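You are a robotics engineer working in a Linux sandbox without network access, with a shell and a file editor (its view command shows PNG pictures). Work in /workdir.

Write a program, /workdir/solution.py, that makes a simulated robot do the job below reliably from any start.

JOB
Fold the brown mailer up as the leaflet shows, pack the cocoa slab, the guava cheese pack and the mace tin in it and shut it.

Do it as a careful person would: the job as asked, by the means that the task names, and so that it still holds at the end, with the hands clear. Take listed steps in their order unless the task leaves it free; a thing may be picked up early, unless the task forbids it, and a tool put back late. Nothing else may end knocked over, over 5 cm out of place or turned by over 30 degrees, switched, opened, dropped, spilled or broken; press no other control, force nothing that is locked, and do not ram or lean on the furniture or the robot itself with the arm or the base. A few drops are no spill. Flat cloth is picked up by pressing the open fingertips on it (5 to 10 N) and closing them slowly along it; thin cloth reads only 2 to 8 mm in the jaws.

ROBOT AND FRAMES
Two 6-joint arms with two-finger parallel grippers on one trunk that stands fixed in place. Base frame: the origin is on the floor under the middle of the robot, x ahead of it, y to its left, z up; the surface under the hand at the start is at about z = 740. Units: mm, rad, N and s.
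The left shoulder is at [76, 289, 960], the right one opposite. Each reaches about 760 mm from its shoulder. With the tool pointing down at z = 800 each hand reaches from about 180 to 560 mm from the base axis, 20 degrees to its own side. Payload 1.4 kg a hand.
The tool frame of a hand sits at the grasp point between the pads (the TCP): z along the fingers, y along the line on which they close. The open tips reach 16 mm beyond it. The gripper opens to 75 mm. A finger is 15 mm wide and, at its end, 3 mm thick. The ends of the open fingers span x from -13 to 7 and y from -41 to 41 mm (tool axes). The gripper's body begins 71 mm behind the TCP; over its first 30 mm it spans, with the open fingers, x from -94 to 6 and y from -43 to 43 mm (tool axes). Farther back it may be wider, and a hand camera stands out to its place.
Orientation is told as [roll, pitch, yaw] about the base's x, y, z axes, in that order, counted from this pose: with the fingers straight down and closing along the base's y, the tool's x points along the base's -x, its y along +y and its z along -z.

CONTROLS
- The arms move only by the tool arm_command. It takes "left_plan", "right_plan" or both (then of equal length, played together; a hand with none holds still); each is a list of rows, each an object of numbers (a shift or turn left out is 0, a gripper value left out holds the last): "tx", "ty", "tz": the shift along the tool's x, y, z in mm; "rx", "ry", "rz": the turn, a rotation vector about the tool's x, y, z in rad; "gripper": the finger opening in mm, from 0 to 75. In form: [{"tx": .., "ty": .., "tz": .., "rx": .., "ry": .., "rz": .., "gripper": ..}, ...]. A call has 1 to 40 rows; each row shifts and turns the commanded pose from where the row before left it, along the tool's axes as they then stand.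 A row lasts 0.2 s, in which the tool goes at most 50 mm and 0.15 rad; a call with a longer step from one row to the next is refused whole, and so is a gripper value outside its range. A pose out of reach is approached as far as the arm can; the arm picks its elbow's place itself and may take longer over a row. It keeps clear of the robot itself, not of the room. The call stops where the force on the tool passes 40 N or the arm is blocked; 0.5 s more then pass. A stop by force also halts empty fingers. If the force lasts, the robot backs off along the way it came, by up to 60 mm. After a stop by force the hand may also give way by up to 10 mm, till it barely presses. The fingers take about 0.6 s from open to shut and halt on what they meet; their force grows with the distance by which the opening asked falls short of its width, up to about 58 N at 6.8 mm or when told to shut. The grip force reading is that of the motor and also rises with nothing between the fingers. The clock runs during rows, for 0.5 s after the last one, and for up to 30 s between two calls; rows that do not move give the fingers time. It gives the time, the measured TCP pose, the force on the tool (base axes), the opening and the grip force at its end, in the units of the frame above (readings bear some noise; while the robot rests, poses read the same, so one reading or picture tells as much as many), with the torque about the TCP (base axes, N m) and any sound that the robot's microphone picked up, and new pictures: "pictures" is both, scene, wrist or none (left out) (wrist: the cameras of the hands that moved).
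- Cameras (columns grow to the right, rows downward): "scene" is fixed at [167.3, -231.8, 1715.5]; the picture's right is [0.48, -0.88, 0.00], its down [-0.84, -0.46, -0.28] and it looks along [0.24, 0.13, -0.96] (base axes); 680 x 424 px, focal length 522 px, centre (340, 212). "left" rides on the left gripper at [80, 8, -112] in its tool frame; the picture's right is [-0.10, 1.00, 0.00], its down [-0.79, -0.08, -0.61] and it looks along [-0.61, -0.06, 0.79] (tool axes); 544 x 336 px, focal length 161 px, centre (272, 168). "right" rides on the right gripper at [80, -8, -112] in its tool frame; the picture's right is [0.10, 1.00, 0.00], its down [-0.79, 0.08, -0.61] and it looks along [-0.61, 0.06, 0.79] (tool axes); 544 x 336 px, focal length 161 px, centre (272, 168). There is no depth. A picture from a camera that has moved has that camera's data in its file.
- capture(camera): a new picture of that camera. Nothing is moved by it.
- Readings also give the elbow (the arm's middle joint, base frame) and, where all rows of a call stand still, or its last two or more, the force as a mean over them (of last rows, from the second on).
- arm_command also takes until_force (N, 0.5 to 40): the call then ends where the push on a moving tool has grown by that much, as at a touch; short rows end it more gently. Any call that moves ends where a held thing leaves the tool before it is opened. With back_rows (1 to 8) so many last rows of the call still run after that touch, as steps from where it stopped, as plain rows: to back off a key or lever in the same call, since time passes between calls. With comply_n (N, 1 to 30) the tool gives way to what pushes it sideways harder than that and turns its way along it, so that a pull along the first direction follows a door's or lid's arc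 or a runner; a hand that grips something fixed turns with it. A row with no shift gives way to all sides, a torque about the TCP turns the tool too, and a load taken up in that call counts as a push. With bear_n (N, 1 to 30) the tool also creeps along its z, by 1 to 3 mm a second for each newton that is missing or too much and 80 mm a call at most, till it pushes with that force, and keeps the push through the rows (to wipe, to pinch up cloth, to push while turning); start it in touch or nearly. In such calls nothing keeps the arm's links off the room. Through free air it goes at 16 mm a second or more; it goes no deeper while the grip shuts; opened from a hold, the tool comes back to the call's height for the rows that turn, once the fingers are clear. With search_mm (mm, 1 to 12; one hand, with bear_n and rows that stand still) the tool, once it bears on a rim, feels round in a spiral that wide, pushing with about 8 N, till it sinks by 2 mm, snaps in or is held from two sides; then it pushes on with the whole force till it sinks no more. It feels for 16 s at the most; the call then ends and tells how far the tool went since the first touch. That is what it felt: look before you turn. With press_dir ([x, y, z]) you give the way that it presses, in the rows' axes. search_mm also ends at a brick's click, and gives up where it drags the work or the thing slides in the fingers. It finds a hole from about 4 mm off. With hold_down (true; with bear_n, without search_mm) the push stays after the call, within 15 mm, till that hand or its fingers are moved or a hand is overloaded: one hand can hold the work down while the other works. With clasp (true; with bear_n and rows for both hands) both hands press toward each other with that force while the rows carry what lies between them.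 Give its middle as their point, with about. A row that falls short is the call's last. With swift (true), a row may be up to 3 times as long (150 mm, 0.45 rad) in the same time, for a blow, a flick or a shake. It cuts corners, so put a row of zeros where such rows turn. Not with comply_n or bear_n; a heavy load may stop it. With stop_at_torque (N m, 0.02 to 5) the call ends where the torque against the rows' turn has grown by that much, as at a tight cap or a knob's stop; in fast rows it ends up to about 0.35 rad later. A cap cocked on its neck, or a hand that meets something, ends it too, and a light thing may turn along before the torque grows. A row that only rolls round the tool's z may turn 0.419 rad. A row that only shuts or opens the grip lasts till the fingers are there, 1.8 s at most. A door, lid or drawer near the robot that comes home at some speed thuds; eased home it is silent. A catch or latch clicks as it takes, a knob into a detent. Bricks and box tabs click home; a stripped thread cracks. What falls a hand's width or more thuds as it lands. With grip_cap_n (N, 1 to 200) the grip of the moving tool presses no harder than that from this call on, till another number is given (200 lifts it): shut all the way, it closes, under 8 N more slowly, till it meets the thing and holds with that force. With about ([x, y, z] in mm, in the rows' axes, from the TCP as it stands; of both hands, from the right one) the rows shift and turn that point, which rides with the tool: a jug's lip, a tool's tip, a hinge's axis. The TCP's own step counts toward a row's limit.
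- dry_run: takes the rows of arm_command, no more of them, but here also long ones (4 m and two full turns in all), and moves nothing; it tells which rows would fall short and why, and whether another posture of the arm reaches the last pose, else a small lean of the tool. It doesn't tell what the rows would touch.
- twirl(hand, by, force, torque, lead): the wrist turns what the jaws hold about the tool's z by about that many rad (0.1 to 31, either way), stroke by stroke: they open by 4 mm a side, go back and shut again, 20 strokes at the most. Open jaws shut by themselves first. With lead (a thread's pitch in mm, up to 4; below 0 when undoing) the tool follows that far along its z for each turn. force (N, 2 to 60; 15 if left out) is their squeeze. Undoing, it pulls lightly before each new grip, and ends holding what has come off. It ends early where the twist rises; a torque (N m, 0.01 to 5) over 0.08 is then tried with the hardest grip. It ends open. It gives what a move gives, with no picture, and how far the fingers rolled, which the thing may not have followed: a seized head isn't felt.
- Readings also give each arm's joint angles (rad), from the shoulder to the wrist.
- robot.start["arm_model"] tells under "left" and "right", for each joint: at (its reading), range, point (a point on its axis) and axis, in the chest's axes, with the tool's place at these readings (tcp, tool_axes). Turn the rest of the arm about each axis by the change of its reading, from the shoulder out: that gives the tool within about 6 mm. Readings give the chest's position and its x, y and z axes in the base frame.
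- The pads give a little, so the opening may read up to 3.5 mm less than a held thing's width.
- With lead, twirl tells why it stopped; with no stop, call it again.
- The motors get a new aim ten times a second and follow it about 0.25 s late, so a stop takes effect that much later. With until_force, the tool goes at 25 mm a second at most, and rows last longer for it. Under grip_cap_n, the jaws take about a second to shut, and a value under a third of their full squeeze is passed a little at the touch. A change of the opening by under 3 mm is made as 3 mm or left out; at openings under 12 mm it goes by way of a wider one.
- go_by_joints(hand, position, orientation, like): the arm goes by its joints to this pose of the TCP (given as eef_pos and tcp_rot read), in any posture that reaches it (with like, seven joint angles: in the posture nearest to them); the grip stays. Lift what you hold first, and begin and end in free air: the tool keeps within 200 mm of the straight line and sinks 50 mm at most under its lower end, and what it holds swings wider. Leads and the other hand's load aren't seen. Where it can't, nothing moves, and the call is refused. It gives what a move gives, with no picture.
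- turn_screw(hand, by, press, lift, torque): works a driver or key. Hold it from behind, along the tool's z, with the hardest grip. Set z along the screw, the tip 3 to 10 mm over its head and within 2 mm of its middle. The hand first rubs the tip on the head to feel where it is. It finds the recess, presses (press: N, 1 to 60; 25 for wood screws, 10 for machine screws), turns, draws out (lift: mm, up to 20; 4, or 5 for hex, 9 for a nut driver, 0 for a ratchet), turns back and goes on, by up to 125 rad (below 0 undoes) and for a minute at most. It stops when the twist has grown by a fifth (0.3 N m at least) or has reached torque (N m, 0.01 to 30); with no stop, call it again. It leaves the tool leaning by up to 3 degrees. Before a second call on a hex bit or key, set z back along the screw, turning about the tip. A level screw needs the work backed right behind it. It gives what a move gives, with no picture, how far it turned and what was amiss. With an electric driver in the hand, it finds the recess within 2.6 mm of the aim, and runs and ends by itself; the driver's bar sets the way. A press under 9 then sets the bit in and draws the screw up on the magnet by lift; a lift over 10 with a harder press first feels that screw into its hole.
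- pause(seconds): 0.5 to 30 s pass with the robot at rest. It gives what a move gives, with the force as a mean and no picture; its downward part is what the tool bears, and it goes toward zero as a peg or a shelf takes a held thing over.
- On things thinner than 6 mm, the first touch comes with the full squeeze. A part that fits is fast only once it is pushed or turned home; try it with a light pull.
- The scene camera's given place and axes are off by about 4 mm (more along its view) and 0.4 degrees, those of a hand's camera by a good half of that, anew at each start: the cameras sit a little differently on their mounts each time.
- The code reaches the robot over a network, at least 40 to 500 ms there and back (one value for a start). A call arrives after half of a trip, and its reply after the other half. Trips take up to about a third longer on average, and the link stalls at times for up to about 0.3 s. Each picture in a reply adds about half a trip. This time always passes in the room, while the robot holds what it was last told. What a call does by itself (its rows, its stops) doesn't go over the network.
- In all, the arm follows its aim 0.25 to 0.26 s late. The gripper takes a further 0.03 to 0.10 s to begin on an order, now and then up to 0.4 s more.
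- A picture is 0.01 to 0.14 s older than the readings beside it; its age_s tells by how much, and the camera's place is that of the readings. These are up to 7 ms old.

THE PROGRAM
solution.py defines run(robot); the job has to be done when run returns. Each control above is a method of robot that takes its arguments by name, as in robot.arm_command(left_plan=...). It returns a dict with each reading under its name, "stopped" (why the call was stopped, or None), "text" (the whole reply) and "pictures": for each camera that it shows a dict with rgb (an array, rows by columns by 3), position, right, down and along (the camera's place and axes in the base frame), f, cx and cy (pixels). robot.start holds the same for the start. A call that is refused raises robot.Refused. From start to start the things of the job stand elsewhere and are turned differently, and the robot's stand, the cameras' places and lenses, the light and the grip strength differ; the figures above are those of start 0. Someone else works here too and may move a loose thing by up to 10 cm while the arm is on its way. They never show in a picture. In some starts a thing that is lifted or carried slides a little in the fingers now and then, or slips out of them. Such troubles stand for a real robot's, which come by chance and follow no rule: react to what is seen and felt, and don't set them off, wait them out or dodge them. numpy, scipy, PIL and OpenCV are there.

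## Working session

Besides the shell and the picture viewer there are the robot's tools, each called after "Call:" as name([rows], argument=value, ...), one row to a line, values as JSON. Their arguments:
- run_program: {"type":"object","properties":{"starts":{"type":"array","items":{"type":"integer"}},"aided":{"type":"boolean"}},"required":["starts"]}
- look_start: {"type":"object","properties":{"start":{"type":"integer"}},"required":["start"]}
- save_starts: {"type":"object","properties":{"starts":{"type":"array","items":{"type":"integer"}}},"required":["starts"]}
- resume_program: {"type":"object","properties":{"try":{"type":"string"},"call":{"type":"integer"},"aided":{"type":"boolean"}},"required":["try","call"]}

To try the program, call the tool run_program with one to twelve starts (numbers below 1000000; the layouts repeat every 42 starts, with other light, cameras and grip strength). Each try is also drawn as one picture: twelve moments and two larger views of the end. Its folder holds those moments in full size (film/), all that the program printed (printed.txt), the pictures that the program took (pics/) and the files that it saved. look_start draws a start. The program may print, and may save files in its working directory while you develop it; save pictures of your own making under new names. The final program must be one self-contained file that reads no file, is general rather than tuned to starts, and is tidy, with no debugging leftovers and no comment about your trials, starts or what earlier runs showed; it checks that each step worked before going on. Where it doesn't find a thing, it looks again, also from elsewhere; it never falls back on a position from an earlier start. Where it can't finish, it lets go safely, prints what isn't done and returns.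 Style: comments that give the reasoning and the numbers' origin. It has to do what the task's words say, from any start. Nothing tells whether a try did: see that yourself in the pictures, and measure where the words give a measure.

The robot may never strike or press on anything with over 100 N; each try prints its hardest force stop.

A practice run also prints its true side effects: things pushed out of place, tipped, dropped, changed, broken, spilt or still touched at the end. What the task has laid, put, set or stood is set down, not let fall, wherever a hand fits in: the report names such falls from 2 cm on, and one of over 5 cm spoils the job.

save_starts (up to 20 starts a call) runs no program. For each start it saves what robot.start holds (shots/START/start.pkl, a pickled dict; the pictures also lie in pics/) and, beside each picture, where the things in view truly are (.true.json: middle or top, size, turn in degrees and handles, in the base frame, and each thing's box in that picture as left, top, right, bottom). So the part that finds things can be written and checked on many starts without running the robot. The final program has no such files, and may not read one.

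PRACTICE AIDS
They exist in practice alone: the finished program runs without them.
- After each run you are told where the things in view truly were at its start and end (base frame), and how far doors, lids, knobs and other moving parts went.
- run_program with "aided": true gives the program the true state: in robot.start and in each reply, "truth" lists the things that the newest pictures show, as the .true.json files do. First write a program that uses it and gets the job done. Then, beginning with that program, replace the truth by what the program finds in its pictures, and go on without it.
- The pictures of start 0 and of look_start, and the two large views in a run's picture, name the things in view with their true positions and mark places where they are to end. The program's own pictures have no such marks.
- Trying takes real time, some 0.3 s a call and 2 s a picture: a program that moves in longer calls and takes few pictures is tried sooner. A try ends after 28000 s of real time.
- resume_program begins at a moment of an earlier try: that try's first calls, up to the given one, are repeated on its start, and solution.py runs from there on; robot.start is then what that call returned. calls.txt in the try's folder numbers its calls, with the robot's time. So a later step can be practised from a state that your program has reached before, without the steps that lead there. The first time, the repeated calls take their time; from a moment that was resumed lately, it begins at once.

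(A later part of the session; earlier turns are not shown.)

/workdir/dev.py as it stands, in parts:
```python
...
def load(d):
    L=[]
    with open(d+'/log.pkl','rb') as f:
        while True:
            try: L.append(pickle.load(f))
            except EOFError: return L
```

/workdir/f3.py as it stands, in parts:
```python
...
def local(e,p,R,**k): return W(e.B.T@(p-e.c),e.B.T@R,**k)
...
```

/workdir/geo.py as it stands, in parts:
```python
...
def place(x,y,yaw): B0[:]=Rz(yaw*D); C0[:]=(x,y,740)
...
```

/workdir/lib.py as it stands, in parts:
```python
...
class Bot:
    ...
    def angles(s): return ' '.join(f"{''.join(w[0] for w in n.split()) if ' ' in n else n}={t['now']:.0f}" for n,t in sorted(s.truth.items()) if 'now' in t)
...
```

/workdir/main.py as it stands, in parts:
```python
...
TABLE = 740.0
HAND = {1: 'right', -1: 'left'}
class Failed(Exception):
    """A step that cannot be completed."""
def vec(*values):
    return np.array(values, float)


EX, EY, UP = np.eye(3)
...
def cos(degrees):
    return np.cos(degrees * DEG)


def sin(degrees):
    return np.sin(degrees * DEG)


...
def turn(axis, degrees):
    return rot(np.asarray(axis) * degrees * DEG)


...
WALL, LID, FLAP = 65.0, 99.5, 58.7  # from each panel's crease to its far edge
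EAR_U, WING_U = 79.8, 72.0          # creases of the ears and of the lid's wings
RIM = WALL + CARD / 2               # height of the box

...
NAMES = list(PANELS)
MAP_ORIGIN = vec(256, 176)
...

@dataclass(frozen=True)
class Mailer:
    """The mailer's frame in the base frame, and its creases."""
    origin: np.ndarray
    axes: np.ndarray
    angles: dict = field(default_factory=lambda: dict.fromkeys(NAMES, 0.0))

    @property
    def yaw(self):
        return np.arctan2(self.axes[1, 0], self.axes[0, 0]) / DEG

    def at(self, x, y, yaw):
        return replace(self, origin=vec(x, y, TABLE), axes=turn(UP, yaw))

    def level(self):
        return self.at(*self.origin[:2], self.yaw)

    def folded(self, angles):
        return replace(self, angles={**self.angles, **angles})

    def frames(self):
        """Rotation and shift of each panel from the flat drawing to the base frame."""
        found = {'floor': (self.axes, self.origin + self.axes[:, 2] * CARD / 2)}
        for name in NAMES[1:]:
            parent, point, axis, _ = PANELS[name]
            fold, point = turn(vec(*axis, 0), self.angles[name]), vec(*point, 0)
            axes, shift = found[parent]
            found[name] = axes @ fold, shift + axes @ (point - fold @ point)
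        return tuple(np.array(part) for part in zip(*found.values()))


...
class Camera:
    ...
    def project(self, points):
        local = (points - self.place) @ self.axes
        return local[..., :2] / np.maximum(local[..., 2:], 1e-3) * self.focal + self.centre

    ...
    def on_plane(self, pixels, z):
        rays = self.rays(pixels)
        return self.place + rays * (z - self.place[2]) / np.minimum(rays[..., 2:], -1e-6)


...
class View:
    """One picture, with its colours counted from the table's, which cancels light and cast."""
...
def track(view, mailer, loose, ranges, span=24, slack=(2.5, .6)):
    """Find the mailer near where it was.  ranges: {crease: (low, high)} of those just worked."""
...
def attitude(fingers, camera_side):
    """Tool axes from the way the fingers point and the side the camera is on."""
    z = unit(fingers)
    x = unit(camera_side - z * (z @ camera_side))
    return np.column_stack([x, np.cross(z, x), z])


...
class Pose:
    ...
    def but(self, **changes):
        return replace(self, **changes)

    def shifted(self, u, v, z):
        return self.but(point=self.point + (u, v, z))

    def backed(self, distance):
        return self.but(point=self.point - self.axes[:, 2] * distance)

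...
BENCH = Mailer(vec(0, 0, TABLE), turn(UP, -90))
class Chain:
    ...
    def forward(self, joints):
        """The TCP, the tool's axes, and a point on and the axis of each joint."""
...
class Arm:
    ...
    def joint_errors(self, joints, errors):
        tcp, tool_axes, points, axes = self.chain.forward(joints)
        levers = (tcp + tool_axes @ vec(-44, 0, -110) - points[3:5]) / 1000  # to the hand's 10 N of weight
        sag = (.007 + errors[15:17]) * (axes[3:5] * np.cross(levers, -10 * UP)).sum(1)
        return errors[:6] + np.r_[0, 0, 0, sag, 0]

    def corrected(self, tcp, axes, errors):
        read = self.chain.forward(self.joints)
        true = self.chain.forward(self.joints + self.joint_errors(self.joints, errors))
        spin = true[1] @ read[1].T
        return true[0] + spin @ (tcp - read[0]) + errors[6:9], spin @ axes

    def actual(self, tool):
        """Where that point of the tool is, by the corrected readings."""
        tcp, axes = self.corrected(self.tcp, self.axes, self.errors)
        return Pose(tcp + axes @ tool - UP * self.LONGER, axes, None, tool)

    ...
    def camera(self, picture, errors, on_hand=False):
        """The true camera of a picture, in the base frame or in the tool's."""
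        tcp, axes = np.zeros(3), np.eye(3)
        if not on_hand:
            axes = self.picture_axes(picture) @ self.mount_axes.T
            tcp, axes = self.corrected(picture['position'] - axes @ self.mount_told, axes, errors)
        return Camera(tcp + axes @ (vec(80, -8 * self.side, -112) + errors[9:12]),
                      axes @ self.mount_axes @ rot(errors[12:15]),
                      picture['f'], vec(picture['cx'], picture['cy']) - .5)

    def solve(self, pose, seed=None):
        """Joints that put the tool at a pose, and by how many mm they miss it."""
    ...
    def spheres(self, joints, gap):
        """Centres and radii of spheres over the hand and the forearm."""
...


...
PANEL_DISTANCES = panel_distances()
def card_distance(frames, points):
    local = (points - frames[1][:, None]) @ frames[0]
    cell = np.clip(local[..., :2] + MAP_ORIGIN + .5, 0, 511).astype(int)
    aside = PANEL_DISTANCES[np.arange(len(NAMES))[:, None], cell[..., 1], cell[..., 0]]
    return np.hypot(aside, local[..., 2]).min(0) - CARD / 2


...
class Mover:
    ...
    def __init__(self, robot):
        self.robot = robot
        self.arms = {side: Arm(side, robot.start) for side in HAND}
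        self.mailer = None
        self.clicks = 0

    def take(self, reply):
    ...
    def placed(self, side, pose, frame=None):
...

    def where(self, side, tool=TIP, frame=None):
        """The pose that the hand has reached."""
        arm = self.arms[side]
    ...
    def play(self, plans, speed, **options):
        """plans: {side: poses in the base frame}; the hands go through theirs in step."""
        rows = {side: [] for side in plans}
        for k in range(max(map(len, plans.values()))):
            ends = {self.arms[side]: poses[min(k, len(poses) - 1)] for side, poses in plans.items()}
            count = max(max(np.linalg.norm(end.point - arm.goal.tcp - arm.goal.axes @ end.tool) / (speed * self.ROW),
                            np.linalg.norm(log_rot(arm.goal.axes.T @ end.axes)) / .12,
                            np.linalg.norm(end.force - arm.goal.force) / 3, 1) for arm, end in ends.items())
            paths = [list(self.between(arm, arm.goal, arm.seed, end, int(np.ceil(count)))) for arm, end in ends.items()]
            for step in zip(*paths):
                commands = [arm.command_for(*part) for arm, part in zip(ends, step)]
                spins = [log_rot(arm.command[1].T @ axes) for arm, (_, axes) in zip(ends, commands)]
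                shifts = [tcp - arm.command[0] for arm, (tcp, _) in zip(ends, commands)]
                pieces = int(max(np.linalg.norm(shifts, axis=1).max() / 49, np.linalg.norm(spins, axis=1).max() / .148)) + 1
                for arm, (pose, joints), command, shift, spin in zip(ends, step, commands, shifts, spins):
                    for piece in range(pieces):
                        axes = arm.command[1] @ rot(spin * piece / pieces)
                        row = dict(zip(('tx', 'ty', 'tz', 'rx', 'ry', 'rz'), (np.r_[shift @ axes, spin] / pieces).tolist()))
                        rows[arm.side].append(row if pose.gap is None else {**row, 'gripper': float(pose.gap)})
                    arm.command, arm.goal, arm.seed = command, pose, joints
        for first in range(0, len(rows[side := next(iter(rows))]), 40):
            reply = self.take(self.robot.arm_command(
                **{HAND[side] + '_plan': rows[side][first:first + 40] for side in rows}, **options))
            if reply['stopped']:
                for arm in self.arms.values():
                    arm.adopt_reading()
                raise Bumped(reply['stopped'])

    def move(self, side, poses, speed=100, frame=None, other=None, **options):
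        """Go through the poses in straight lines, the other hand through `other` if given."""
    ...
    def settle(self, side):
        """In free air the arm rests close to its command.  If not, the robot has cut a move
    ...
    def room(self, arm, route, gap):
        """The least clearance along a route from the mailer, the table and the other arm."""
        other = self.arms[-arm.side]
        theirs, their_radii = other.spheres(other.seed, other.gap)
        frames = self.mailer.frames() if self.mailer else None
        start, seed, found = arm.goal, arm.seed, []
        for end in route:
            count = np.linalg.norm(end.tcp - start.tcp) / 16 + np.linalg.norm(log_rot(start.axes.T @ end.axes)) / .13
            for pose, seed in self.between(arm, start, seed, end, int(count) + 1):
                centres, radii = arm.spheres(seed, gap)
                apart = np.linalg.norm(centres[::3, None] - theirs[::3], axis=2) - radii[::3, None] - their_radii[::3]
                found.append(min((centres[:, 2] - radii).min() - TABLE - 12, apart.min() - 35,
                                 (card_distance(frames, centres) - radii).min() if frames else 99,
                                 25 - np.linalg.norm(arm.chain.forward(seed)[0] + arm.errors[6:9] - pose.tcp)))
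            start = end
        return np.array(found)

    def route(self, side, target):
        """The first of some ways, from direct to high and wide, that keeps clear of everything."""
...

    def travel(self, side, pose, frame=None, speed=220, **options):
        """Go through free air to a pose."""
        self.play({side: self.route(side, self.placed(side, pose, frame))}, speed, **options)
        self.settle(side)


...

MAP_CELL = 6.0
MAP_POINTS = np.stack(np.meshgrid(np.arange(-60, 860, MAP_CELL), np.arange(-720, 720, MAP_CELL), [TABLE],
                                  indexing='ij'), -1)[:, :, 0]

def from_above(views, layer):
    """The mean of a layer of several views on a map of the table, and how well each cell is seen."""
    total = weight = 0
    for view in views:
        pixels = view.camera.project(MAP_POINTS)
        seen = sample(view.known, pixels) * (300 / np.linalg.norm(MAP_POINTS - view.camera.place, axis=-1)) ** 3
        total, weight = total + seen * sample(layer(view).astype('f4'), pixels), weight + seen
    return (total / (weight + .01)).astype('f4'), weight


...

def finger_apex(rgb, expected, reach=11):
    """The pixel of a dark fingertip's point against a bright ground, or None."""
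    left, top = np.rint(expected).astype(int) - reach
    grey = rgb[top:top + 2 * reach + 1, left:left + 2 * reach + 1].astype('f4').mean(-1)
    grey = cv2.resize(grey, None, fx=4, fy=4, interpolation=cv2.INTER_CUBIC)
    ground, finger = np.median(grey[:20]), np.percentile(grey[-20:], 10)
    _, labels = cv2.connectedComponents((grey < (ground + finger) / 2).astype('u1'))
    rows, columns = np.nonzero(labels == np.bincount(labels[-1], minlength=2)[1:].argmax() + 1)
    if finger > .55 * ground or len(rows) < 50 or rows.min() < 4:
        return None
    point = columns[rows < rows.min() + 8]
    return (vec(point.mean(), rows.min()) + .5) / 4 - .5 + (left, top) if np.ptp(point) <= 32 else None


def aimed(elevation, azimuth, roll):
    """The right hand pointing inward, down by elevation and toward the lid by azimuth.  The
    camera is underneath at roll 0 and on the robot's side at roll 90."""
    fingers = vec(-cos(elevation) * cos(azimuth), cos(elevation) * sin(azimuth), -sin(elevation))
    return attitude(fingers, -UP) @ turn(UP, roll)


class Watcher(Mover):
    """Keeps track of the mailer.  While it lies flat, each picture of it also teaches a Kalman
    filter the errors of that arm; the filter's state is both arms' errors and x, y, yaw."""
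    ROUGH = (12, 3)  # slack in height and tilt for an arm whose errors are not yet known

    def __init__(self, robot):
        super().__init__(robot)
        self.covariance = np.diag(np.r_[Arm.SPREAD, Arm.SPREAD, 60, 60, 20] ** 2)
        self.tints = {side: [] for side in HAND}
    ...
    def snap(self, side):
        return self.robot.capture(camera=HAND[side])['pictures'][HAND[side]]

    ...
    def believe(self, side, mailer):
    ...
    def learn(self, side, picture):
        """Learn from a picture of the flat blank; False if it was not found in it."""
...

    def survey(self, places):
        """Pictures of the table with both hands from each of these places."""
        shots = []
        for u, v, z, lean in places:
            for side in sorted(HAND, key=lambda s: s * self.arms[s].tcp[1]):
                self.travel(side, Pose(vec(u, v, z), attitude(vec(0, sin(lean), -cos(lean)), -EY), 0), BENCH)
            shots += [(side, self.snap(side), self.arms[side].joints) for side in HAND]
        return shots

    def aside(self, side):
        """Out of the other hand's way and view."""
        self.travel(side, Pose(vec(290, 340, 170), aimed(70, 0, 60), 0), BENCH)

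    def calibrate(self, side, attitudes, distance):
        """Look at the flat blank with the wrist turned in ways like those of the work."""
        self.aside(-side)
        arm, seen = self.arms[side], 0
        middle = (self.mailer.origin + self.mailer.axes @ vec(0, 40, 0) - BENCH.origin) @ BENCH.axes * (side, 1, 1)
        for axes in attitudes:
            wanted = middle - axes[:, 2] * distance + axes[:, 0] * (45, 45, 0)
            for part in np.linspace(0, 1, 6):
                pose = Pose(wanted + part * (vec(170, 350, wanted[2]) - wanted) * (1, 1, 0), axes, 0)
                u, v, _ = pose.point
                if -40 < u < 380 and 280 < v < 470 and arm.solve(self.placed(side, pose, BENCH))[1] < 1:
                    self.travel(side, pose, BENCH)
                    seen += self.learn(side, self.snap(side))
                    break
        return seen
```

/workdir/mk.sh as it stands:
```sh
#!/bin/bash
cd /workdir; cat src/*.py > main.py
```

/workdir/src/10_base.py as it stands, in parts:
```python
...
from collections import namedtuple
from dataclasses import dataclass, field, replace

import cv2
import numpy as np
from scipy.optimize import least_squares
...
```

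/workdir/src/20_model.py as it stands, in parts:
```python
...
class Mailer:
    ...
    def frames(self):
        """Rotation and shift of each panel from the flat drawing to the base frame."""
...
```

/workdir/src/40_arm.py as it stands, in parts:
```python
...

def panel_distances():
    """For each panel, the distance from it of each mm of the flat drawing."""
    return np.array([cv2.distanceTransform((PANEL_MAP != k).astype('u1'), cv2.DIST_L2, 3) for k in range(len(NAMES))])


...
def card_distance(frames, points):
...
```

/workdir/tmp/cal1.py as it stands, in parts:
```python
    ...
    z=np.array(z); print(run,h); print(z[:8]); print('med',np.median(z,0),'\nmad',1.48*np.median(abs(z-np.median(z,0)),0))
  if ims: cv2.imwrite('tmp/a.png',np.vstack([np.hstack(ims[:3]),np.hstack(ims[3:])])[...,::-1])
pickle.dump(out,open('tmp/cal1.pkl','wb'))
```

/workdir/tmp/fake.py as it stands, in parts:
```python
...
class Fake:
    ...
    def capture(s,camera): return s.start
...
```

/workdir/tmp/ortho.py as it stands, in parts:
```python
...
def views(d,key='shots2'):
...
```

View /workdir/tmp/m.png

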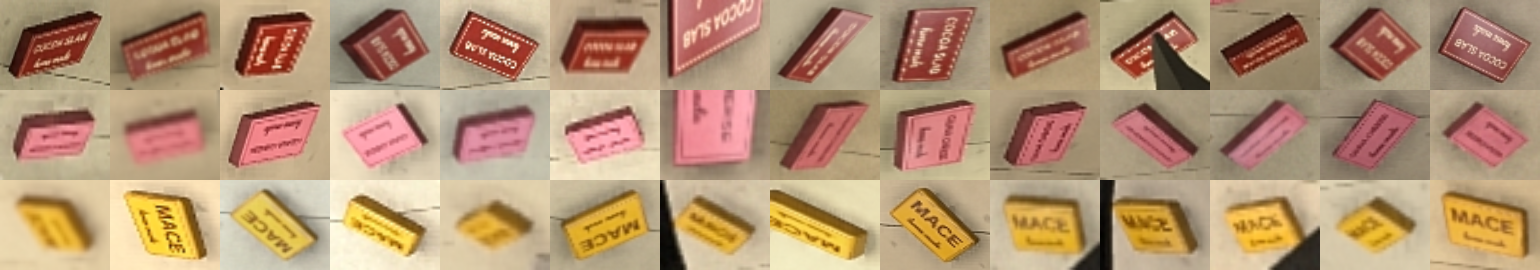

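```bash
cd /workdir && cat > tmp/free.py <<'E'
import sys,glob; sys.path.insert(0,'/workdir'); sys.path.insert(0,'/workdir/tmp')
from ortho import *
rows=[]
for d in sorted(glob.glob('/workdir/runs/073_*')):
    S,V=views(d); im=np.dstack([from_above(V,lambda v:v.rgb[...,k])[0] for k in range(3)]).clip(0,255).astype('u1')
    L=[im]+[np.dstack([(128+k*from_above(V,f)[0]).clip(0,255).astype('u1')]*3) for k,f in((700,lambda v:v.red),(500,lambda v:v.blue),(120,lambda v:v.light))]
    rows.append(np.vstack([x[::-1,::-1] for x in L]))
cv2.imwrite('/workdir/tmp/m.png',np.hstack(rows)[...,::-1])
E
python tmp/free.py
```

```text
(no output)
```

View /workdir/tmp/m.png

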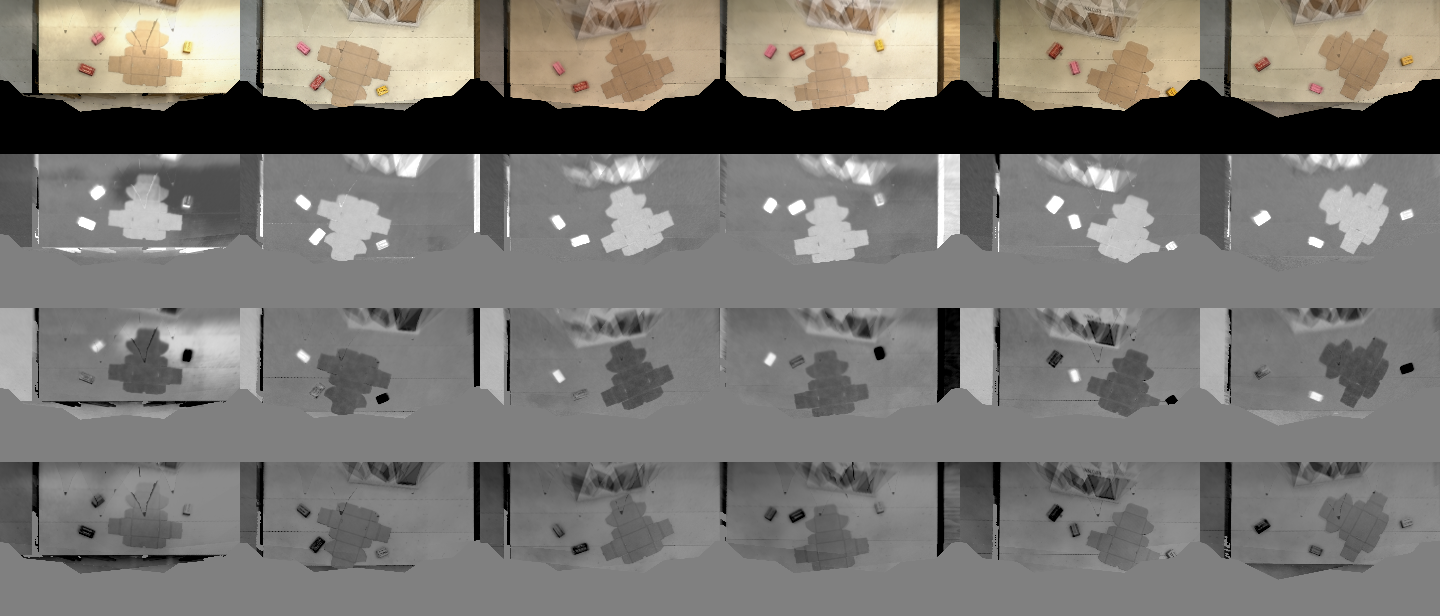

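```bash
cd /workdir
python - <<'E'
import re
def sub(f,a,b,n=1):
    s=open(f).read(); assert s.count(a)>=1,(f,a); open(f,'w').write(s.replace(a,b) if n==0 else s.replace(a,b,n))
f='src/40_arm.py'
sub(f,'''    def corrected(self, tcp, axes, errors):
        read = self.chain.forward(self.joints)
        true = self.chain.forward(self.joints + self.joint_errors(self.joints, errors))
''','''    def corrected(self, tcp, axes, joints, errors):
        read = self.chain.forward(joints)
        true = self.chain.forward(joints + self.joint_errors(joints, errors))
''')
sub(f,"self.corrected(self.tcp, self.axes, self.errors)","self.corrected(self.tcp, self.axes, self.joints, self.errors)")
sub(f,"axes @ self.mount_told, axes, errors)","axes @ self.mount_told, axes, picture['joints'], errors)")
sub(f,'''    cell = np.clip(local[..., :2] + MAP_ORIGIN + .5, 0, 511).astype(int)
    aside = PANEL_DISTANCES[np.arange(len(NAMES))[:, None], cell[..., 1], cell[..., 0]]
''','''    spot = local[..., :2] + MAP_ORIGIN
    cell = np.rint(np.clip(spot, 0, 511)).astype(int)
    aside = PANEL_DISTANCES[np.arange(len(NAMES))[:, None], cell[..., 1], cell[..., 0]]
    aside = aside + np.linalg.norm(spot - cell, axis=-1)
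''')
sub(f,'''@dataclass(frozen=True)
class Pose:''','''def aimed(elevation, azimuth, roll):
    """The right hand pointing inward, down by elevation and toward the lid by azimuth.  The
    camera is underneath at roll 0 and on the robot's side at roll 90."""
    fingers = vec(-cos(elevation) * cos(azimuth), cos(elevation) * sin(azimuth), -sin(elevation))
    return attitude(fingers, -UP) @ turn(UP, roll)


@dataclass(frozen=True)
class Pose:''')
f='src/50_motion.py'
sub(f,"        self.clicks = 0\n","        self.board = np.full(MAP_POINTS.shape[:2], 999, 'f4')  # distance from the leaflet\n        self.clicks = 0\n")
sub(f,"apart.min() - 35,","apart.min() - 50,\n                                 (on_map(self.board, centres) - radii).min(),")
sub(f,'''        self.play({side: self.route(side, self.placed(side, pose, frame))}, speed, **options)
        self.settle(side)
''','''        # A cap on the grip also slows empty jaws, so it is lifted whenever they are empty.
        options = {} if self.arms[side].holding else {'grip_cap_n': 200}
        self.play({side: self.route(side, self.placed(side, pose, frame))}, speed, **options)
        self.settle(side)

    def reaches(self, side, pose, frame=None):
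        """Whether the hand can take this pose, well clear of the leaflet."""
        arm = self.arms[side]
        joints, miss = arm.solve(self.placed(side, pose, frame))
        centres, radii = arm.spheres(joints, pose.gap or 0)
        return miss < 1 and (on_map(self.board, centres) - radii).min() > 12
''')
sub(f,"speed=220, **options):","speed=220):")
sub(f,'''        for first in range(0, len(rows[side := next(iter(rows))]), 40):''','''        for first in range(0, max(map(len, rows.values())), 40):''')
s=open('src/60_watch.py').read()
i=s.index('MAP_CELL = 6.0'); j=s.index('def finger_apex'); k=s.index('def aimed'); l=s.index('class Watcher')
maps=s[i:j]
s=s[:i]+s[j:k]+s[l:]
s=s[:s.index('    def survey(self')]
s=s.replace("        return self.robot.capture(camera=HAND[side])['pictures'][HAND[side]]","        picture = self.robot.capture(camera=HAND[side])['pictures'][HAND[side]]\n        return {**picture, 'joints': self.arms[side].joints}")
s=s.replace("class Watcher(Mover):",'''def facing(target, axes, distance):
    """A pose from which the camera sees the target, just clear of the fingers."""
    return Pose(target - axes[:, 2] * distance + axes[:, 0] * (45, 45, 0), axes, 0)


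# Wrist attitudes like those of the work, so that the arms' errors are learnt where they matter.
ATTITUDES = [aimed(85, 0, 90), aimed(85, 0, 0), aimed(45, 0, 90), aimed(42, 0, 0),
             aimed(40, 45, 50), aimed(50, 20, 125), aimed(60, 70, -40)]
FROM_SIDE = facing(vec(40, 20, 30), aimed(45, 0, 90), 190)
FROM_CORNER = facing(vec(30, 10, 30), aimed(55, 40, 50), 190)
FROM_ABOVE = facing(vec(60, -30, 30), aimed(80, 0, 45), 200)


class Watcher(Mover):''')
s+='''    def aside(self, side):
        """Out of the other hand's way and view."""
        self.travel(side, Pose(vec(290, 360, 170), aimed(70, 0, 60), 0), BENCH)

    def calibrate(self, side):
        """Look at the flat blank with the wrist turned in several ways."""
        self.aside(-side)
        middle = (self.mailer.middle - BENCH.origin) @ BENCH.axes * (side, 1, 1)
        seen = 0
        for axes in ATTITUDES:
            wanted = facing(middle, axes, 160)
            for part in np.linspace(0, 1, 6):
                pose = wanted.shifted(*(vec(170, 350) - wanted.point[:2]) * part, 0)
                u, v, _ = pose.point
                if -40 < u < 380 and 280 < v < 470 and self.reaches(side, pose, BENCH):
                    self.travel(side, pose, BENCH)
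                    seen += self.learn(side, self.snap(side))
                    break
        return seen

    def angle(self, crease):
        return self.mailer.angles[crease]

    def expect(self, angles):
        """Note what a step should have done to these creases; pictures will correct it."""
        self.mailer = self.mailer.folded(angles)
        self.loose.update(dict.fromkeys(angles, 6))

    def see(self, side, ranges):
        """Find the mailer in a new picture, first near where it was, then up to 13 cm away."""
        view = self.view(side, self.snap(side))
        for span in 24, 130:
            fit = track(view, self.mailer, self.loose, ranges, span)
            if fit.share > .62 and fit.matched > 25:
                self.believe(side, fit.mailer)
                return True
        return False

    def look(self, side, lookout=None, ranges=None):
        """Look at the mailer from the lookout or from here, and failing that from elsewhere."""
        for pose in lookout, FROM_CORNER, FROM_ABOVE, FROM_SIDE:
            if pose:
                self.travel(side, pose)
            if self.see(side, ranges or {}):
                return
        raise Failed('the mailer is not to be seen')

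    def approach(self, side, pose):
        """Go to a pose near the card and make sure that the mailer still lies where it did."""
        for _ in range(4):
            self.look(side, pose)
            if np.linalg.norm(self.where(side, pose.tool).point - pose.point) < 12:
                return
        raise Failed('the hand does not get to the mailer')

    def let_go(self, side):
        """Open the jaws a little and draw the hand back along its fingers."""
        arm = self.arms[side]
        here = self.where(side).but(gap=min(arm.gap + 25, 75))
        arm.holding = False
        self.move(side, [here] * 3 + [here.backed(60).shifted(0, 0, 20)])

    def persist(self, what, attempt, done, tries=4):
        """Repeat an attempt until it has worked.  After a bump both hands start afresh."""
        for _ in range(tries):
            if done():
                return
            try:
                attempt()
            except Bumped:
                for side in HAND:
                    self.let_go(side)
        if not done():
            raise Failed(what)


'''
open('src/60_watch.py','w').write(s)
sub('src/20_model.py','''    def at(self, x, y, yaw):''','''    @property
    def middle(self):
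        """The middle of the flat blank, which lies within BLANK_RADIUS of it."""
        return self.origin + self.axes[:, 1] * 45

    def at(self, x, y, yaw):''')
sub('src/20_model.py',"RIM = WALL","BLANK_RADIUS = 237.0\nRIM = WALL")
open('src/35_table.py','w').write('''# ---------------------------------------------------------------- seeing the table and the goods

'''+maps.replace('''def from_above(''','''def on_map(layer, points):
    cell = np.rint((points[..., :2] - MAP_POINTS[0, 0, :2]) / MAP_CELL).astype(int)
    cell = np.clip(cell, 0, np.array(layer.shape) - 1)
    return layer[cell[..., 0], cell[..., 1]]


def from_above(''')+'''def table_bounds(views):
    """Maps of the distance from the table's edges and the leaflet together and from the
    leaflet alone, and the x of the table's near edge."""
    # Paper and floor are bluer or far redder than the table; so is glare, but that is bright.
    share, weight = from_above(views, lambda view: ((view.blue > .055) | (view.red > .22)) & (view.light < -.15))
    foreign = cv2.morphologyEx((share > .5).astype('u1'), cv2.MORPH_OPEN, np.ones((3, 3)))
    _, labels, boxes, _ = cv2.connectedComponentsWithStats(foreign)
    foreign = (labels > 0) & (boxes[:, 2:4].max(1) * MAP_CELL > 170)[labels]  # longer than any of the goods
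    x, y = MAP_POINTS[..., 0], MAP_POINTS[..., 1]
    ahead = (abs(y) < 420) & (weight > .05)
    off_table = ((foreign & ahead).sum(1) > .5 * ahead.sum(1)) & (x[:, 0] < 340)
    edge = max(x[off_table, 0], default=0) + MAP_CELL
    free, board = (cv2.distanceTransform((~cells).astype('u1'), cv2.DIST_L2, 5) * MAP_CELL
                   for cells in (foreign | (x < edge), foreign & ahead & (x > 500)))
    return free, board, edge


# Length and width, measured from pictures; the largest goes in first.
GOODS = {'cocoa slab': (85, 45), 'guava cheese pack': (70, 42), 'mace tin': (62, 44)}
THICK = 16
COMPASS = np.array([(cos(a), sin(a)) for a in range(0, 360, 15)]).T


def coloured_patches(view, name):
    """Outlines of the patches with this good's colour.  Slab and pack are much redder than
    card, and of them only the pink pack is bluer than the table; the tin is much less blue."""
    mask = view.blue < -.35 if name == 'mace tin' else view.red > .27
    mask = cv2.morphologyEx((mask & (view.known > 0)).astype('u1'), cv2.MORPH_CLOSE, np.ones((3, 3)))
    count, labels, boxes, _ = cv2.connectedComponentsWithStats(mask)
    for k in range(1, count):
        if boxes[k, 4] > 30:
            patch = labels == k
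            red, blue = np.median(view.red[patch]), np.median(view.blue[patch])
            if name == ('mace tin' if red < .3 and blue < -.35 else 'guava cheese pack' if blue > .125 else 'cocoa slab'):
                yield np.argwhere(patch)[:, ::-1]


def find_good(view, name, base=TABLE):
    """The misfit in mm and the frame of the box, standing at height base, whose outline is
    most like that of a patch of its colour.  Outlines are compared by their extent in 24 directions."""
    camera, (length, width) = view.camera, GOODS[name]
    corners = np.array([(u * length / 2, v * width / 2, z) for u in (-1, 1) for v in (-1, 1) for z in (0, THICK)])
    best = np.inf, None
    for patch in coloured_patches(view, name):
        x, y, _ = middle = camera.on_plane(patch.mean(0), base + THICK / 2)
        if not (120 < x < 780 and abs(y) < 680):
            continue
        extent = (patch @ COMPASS).max(0) + .5

        def misses(place):
            pixels = camera.project(corners @ turn(UP, place[2]).T + (*place[:2], base))
            return np.r_[(pixels @ COMPASS).max(0) + place[3] - extent, 2 * place[3]]

        for yaw in 0, 60, 120:
            fit = least_squares(misses, (x, y, yaw, 0), max_nfev=12)
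            # Half a pixel is added so that a far, small patch cannot fit by chance.
            misfit = (np.sqrt(np.mean(fit.fun ** 2)) + .5) * np.linalg.norm(middle - camera.place) / camera.focal
            if misfit < best[0]:
                best = misfit, Mailer(vec(*fit.x[:2], base), turn(UP, fit.x[2]))
    return best


''')
E
cat > tmp/tg.py <<'E'
import sys,glob; sys.path.insert(0,'/workdir'); sys.path.insert(0,'/workdir/tmp')
from main import *
import pickle,time
np.set_printoptions(precision=1,suppress=True,linewidth=200)
ims=[]
for d in sorted(glob.glob('/workdir/runs/073_*')):
    S=pickle.load(open(d+'/s.pkl','rb')); V=[View(p['rgb'],S['arms'][s].camera({**p,'joints':q},S['arms'][s].errors),np.median(S['tints'][s],0)) for s,p,q in S['shots2']]
    t=time.time()
    for n in GOODS:
        T=S['ever'].get(n); o=[]
        for v in V:
            m,f=find_good(v,n)
            if f and T: o.append(f"{m:.1f}:{np.r_[f.origin[:2]-T['centre'][:2],(f.yaw-T['yaw']+90)%180-90].round().astype(int)}")
        print(d[-2:],n[:5],*o)
    free,board,edge=table_bounds(V); print(edge,time.time()-t)
    im=np.dstack([from_above(V,lambda v:v.rgb[...,k])[0] for k in range(3)]).clip(0,255).astype('u1'); im[free==0]//=np.array([1,3,3],'u1'); im[board==0]=(0,0,255); ims.append(im[::-1,::-1])
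cv2.imwrite('/workdir/tmp/m.png',np.hstack(ims)[...,::-1])
E
./mk.sh && python tmp/tg.py
```

```text
11 cocoa 4.0:[ 2  3 -1] 2.9:[0 3 2] 7.6:[ -1 -10  -5] 2.6:[-2  4  1]
11 guava 4.3:[1 3 2] 7.6:[-11  22  74] 4.4:[-5 -6 -3] 3.8:[-5  6  0]
11 mace  7.9:[-11   9  13] 6.1:[-1  8 -8] 5.1:[-2  2  3] 10.5:[ -2  21 -41]
6.0 0.22009706497192383
12 cocoa 3.2:[-15  -5  -1] 2.1:[-10  -1  -2] 9.4:[ -4   1 -10]
12 guava 4.4:[-16  -6  -2] 3.5:[-12  -3   1] 4.6:[-16 -14   0] 2.3:[-12   0  -1]
12 mace  2.7:[-15  -4  -1] 3.5:[-11  -1   1] 19.4:[ 10  -8 -29] 85.2:[158 712  68]
6.0 0.15971159934997559
33 cocoa 2.7:[4 6 0] 2.6:[ 4  4 -1] 27.7:[ 29 -27 -43] 10.7:[ 8  1 -9]
33 guava 3.2:[ 5 10  1] 3.3:[3 3 1] 17.1:[16 -4 24] 2.9:[2 6 1]
33 mace  13.7:[465 982   8]
6.0 0.13126707077026367
34 cocoa 3.5:[-12  -3  -3] 3.7:[-7 -1 -1] 5.6:[-16 -18   0] 2.9:[-9  0 -2]
34 guava 5.0:[-12  -5  -6] 4.0:[-7 -1  2] 11.5:[ -2 -34  90] 2.9:[-7  0 -1]
34 mace  3.7:[-13  -3   0] 5.5:[-10  -4 -12] 3.7:[-15  -7   0] 8.0:[-17   3   5]
6.0 0.20403361320495605
t7 cocoa 3.3:[7 0 0] 6.1:[2 4 6] 3.4:[ 3 -7 -2] 3.3:[ 0  1 -1]
t7 guava 2.5:[ 4 -2 -1] 2.6:[ 2 -2  0] 3.1:[ 3 -6  0] 4.1:[-1  4 -1]
t7 mace  10.8:[ 9  4 87] 14.1:[ 201 1022  -26] 14.0:[ 368 1031  -34]
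6.0 0.1884312629699707
t9 cocoa 3.5:[ 0  3 -2] 3.2:[-3  0  0] 25.0:[ 28 -28 -63] 3.0:[-7  2 -2]
t9 guava 2.8:[-4  1  0] 2.6:[-6  1  0] 16.4:[ 7 -3  0] 9.1:[-2  7 19]
t9 mace  5.4:[-7  0  0] 7.4:[-10   4   7] 3.5:[-7 -2 -2] 16.0:[ 258 -159   52]
6.0 0.20264410972595215/workdir/main.py:466: RuntimeWarning: overflow encountered in multiply
  free, board = (cv2.distanceTransform((~cells).astype('u1'), cv2.DIST_L2, 5) * MAP_CELL
```

View /workdir/tmp/m.png

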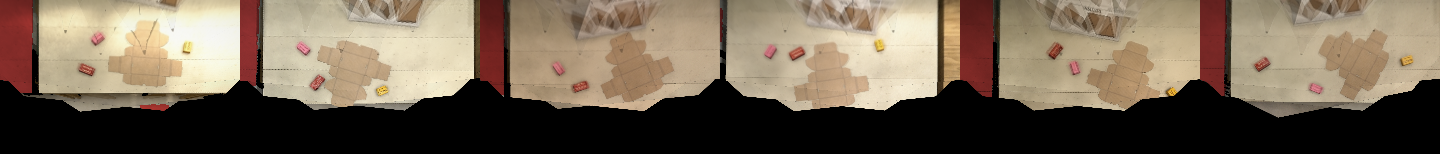

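```bash
cd /workdir && cat > tmp/free.py <<'E'
import sys,glob; sys.path.insert(0,'/workdir')
from main import *
import pickle
np.set_printoptions(precision=2,suppress=True,linewidth=250)
for n,y,x0,x1 in((33,-150,560,680),(7,-150,560,680),(34,-100,700,850),(12,-100,700,850),(11,-200,700,850),(11,200,220,330),(9,200,170,290)):
    S=pickle.load(open(f'runs/073_start{n}/s.pkl','rb')); V=[View(p['rgb'],S['arms'][s].camera({**p,'joints':q},S['arms'][s].errors),np.median(S['tints'][s],0)) for s,p,q in S['shots2']]
    P=np.array([(x,y,0) for x in np.arange(x0,x1,12)]); print(n,x0)
    for f in(lambda v:v.red,lambda v:v.blue,lambda v:v.light): print('  ',on_map(from_above(V,f)[0],P))
E
python tmp/free.py
```

```text
33 560
   [0.1  0.1  0.09 0.1  0.1  0.1  0.1  0.1  0.08 0.02]
   [-0.1  -0.1  -0.09 -0.1  -0.11 -0.11 -0.1  -0.1  -0.08  0.01]
   [-0.22 -0.22 -0.22 -0.3  -0.19 -0.2  -0.21 -0.24 -0.28 -0.18]
7 560
   [ 0.   -0.   -0.    0.    0.    0.   -0.    0.07  0.18  0.19]
   [ 0.   -0.   -0.   -0.01 -0.01  0.    0.03 -0.06 -0.17 -0.17]
   [ 0.01  0.01  0.01 -0.   -0.04 -0.11 -0.24 -0.39 -0.67 -0.6 ]
34 700
   [0.1  0.08 0.08 0.1  0.13 0.13 0.13 0.12 0.11 0.07 0.04 0.03 0.02]
   [-0.05 -0.05 -0.04 -0.06 -0.09 -0.09 -0.1  -0.1  -0.08 -0.01  0.02  0.03  0.04]
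   [-0.37 -0.25 -0.2  -0.32 -0.4  -0.38 -0.35 -0.34 -0.35 -0.22 -0.18 -0.28 -0.13]
12 700
   [ 0.01  0.01 -0.   -0.01 -0.01 -0.01  0.01  0.04  0.06  0.07  0.09  0.11  0.12]
   [ 0.    0.01  0.03  0.06  0.06  0.06  0.02 -0.02 -0.03 -0.04 -0.07 -0.09 -0.12]
   [-0.08 -0.14 -0.19 -0.15 -0.05 -0.02 -0.21 -0.36 -0.42 -0.48 -0.48 -0.38 -0.38]
11 700
   [ 0.04  0.03  0.02 -0.03 -0.06 -0.05 -0.04 -0.02 -0.01 -0.    0.    0.   -0.  ]
   [-0.09 -0.07 -0.05  0.01  0.04  0.04  0.02  0.01 -0.01 -0.    0.02  0.04  0.05]
   [-0.07  0.05  0.05  0.11  0.14  0.13  0.11  0.08  0.04 -0.04 -0.13 -0.16 -0.15]
11 220
   [-0.01 -0.01  0.01  0.    0.01  0.03  0.11  0.   -0.   -0.  ]
   [ 0.05  0.04  0.03  0.02  0.01 -0.03 -0.25 -0.   -0.   -0.01]
   [-0.41 -0.46 -0.47 -0.53 -0.63 -0.75 -1.12 -0.17 -0.15 -0.17]
9 170
   [-0.   -0.01  0.01 -0.01  0.01 -0.02 -0.02 -0.01 -0.01 -0.  ]
   [ 0.05  0.04  0.06  0.05  0.04  0.02  0.04 -0.01 -0.01 -0.  ]
   [-0.26 -0.28 -0.29 -0.29 -0.35 -0.38 -0.49 -0.07 -0.06 -0.08]
```

```bash
cd /workdir && python - <<'E'
s=open('src/35_table.py').read()
i=s.index('def table_bounds'); j=s.index('# Length and width')
s=s[:i]+'''def find_leaflet(views, blank, goods):
    """A map of the distance from the leaflet.  Its paper is much like the table, but its
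    drawings are brown, and they begin about 25 mm behind its foot."""
    red, _ = from_above(views, lambda view: view.red)
    brown = (red > .05) & (MAP_POINTS[..., 0] > 540) & (abs(MAP_POINTS[..., 1]) < 480)
    brown[brown] = card_distance(blank.frames(), MAP_POINTS[brown]) > 14
    for good in goods:
        brown &= np.linalg.norm(MAP_POINTS - good.origin, axis=-1) > 75
    brown = cv2.morphologyEx(brown.astype('u1'), cv2.MORPH_OPEN, np.ones((4, 4)))
    return np.minimum(cv2.distanceTransform(1 - brown, cv2.DIST_L2, 5), 200) * MAP_CELL - 25


'''+s[j:]
open('src/35_table.py','w').write(s)
s=open('src/40_arm.py').read(); i=s.index('def panel_distances'); part=s[i:]; open('src/40_arm.py','w').write(s[:i]); open('src/20_model.py','a').write(part)
s=open('tmp/tg.py').read()
s=s.replace("free,board,edge=table_bounds(V); print(edge,time.time()-t)","board=find_leaflet(V,S['mailer'],[g[1] for g in[min((find_good(v,n) for v in V),key=lambda r:r[0]) for n in GOODS] if g[1]])").replace("im[free==0]//=np.array([1,3,3],'u1'); im[board==0]=(0,0,255); ims.append(im[::-1,::-1])","im[abs(board)<3.1]=(0,0,255); ims.append(cv2.resize(im[::-1,::-1][:110],None,fx=2,fy=2))").replace("print(d[-2:]","0 and print(d[-2:]").replace("np.hstack(ims)","np.vstack([np.hstack(ims[:3]),np.hstack(ims[3:])])")
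open('tmp/tg.py','w').write(s)
E
./mk.sh && python tmp/tg.py
```

```text
(no output)
```

View /workdir/tmp/m.png

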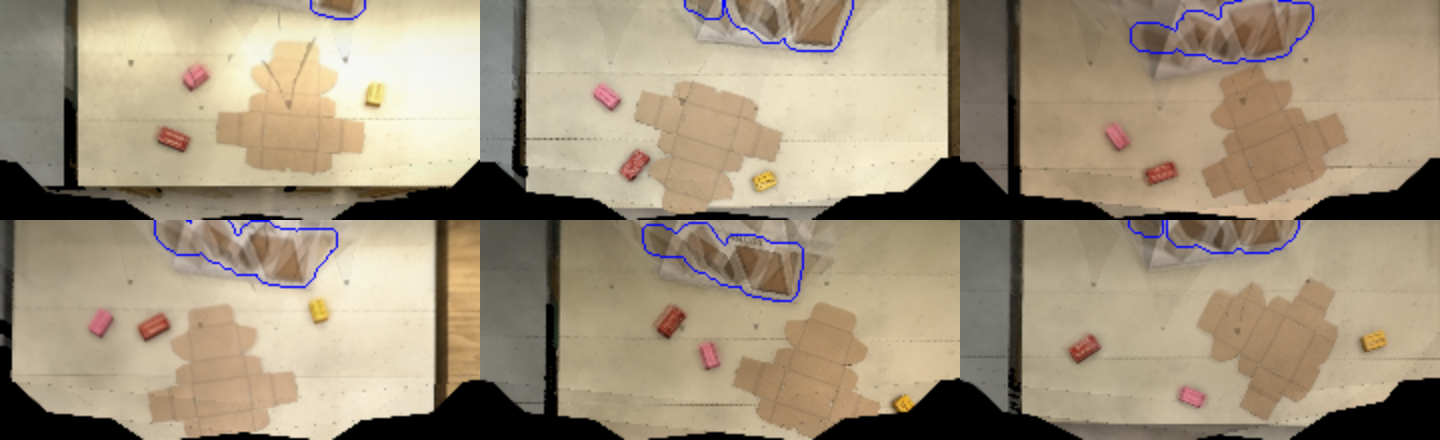

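```bash
cd /workdir && python - <<'E'
s=open('src/35_table.py').read()
i=s.index('def find_leaflet'); j=s.index('# Length and width')
s=s[:i]+'''def find_leaflet(views, blank, goods):
    """A map of the distance from the leaflet: brown drawings on paper that is less green than
    the table.  Glare is less green too, but it is bright."""
    red, blue, light = (from_above(views, attrgetter(layer))[0] for layer in ('red', 'blue', 'light'))
    found = (red > .05) | ((red + blue > .025) & (red > -.025) & (light < .05))
    found &= (MAP_POINTS[..., 0] > 540) & (abs(MAP_POINTS[..., 1]) < 420)
    found[found] = card_distance(blank.frames(), MAP_POINTS[found]) > 14
    for good in goods:
        found &= np.linalg.norm(MAP_POINTS - good.origin, axis=-1) > 75
    found = cv2.morphologyEx(found.astype('u1'), cv2.MORPH_OPEN, np.ones((4, 4)))
    return np.minimum(cv2.distanceTransform(1 - found, cv2.DIST_L2, 5), 200) * MAP_CELL - 10


'''+s[j:]
open('src/35_table.py','w').write(s)
s=open('src/10_base.py').read().replace("from dataclasses import dataclass, field, replace\n","from dataclasses import dataclass, field, replace\nfrom functools import partial\nfrom operator import attrgetter\n"); open('src/10_base.py','w').write(s)
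E
./mk.sh && python tmp/tg.py
```

```text
(no output)
```

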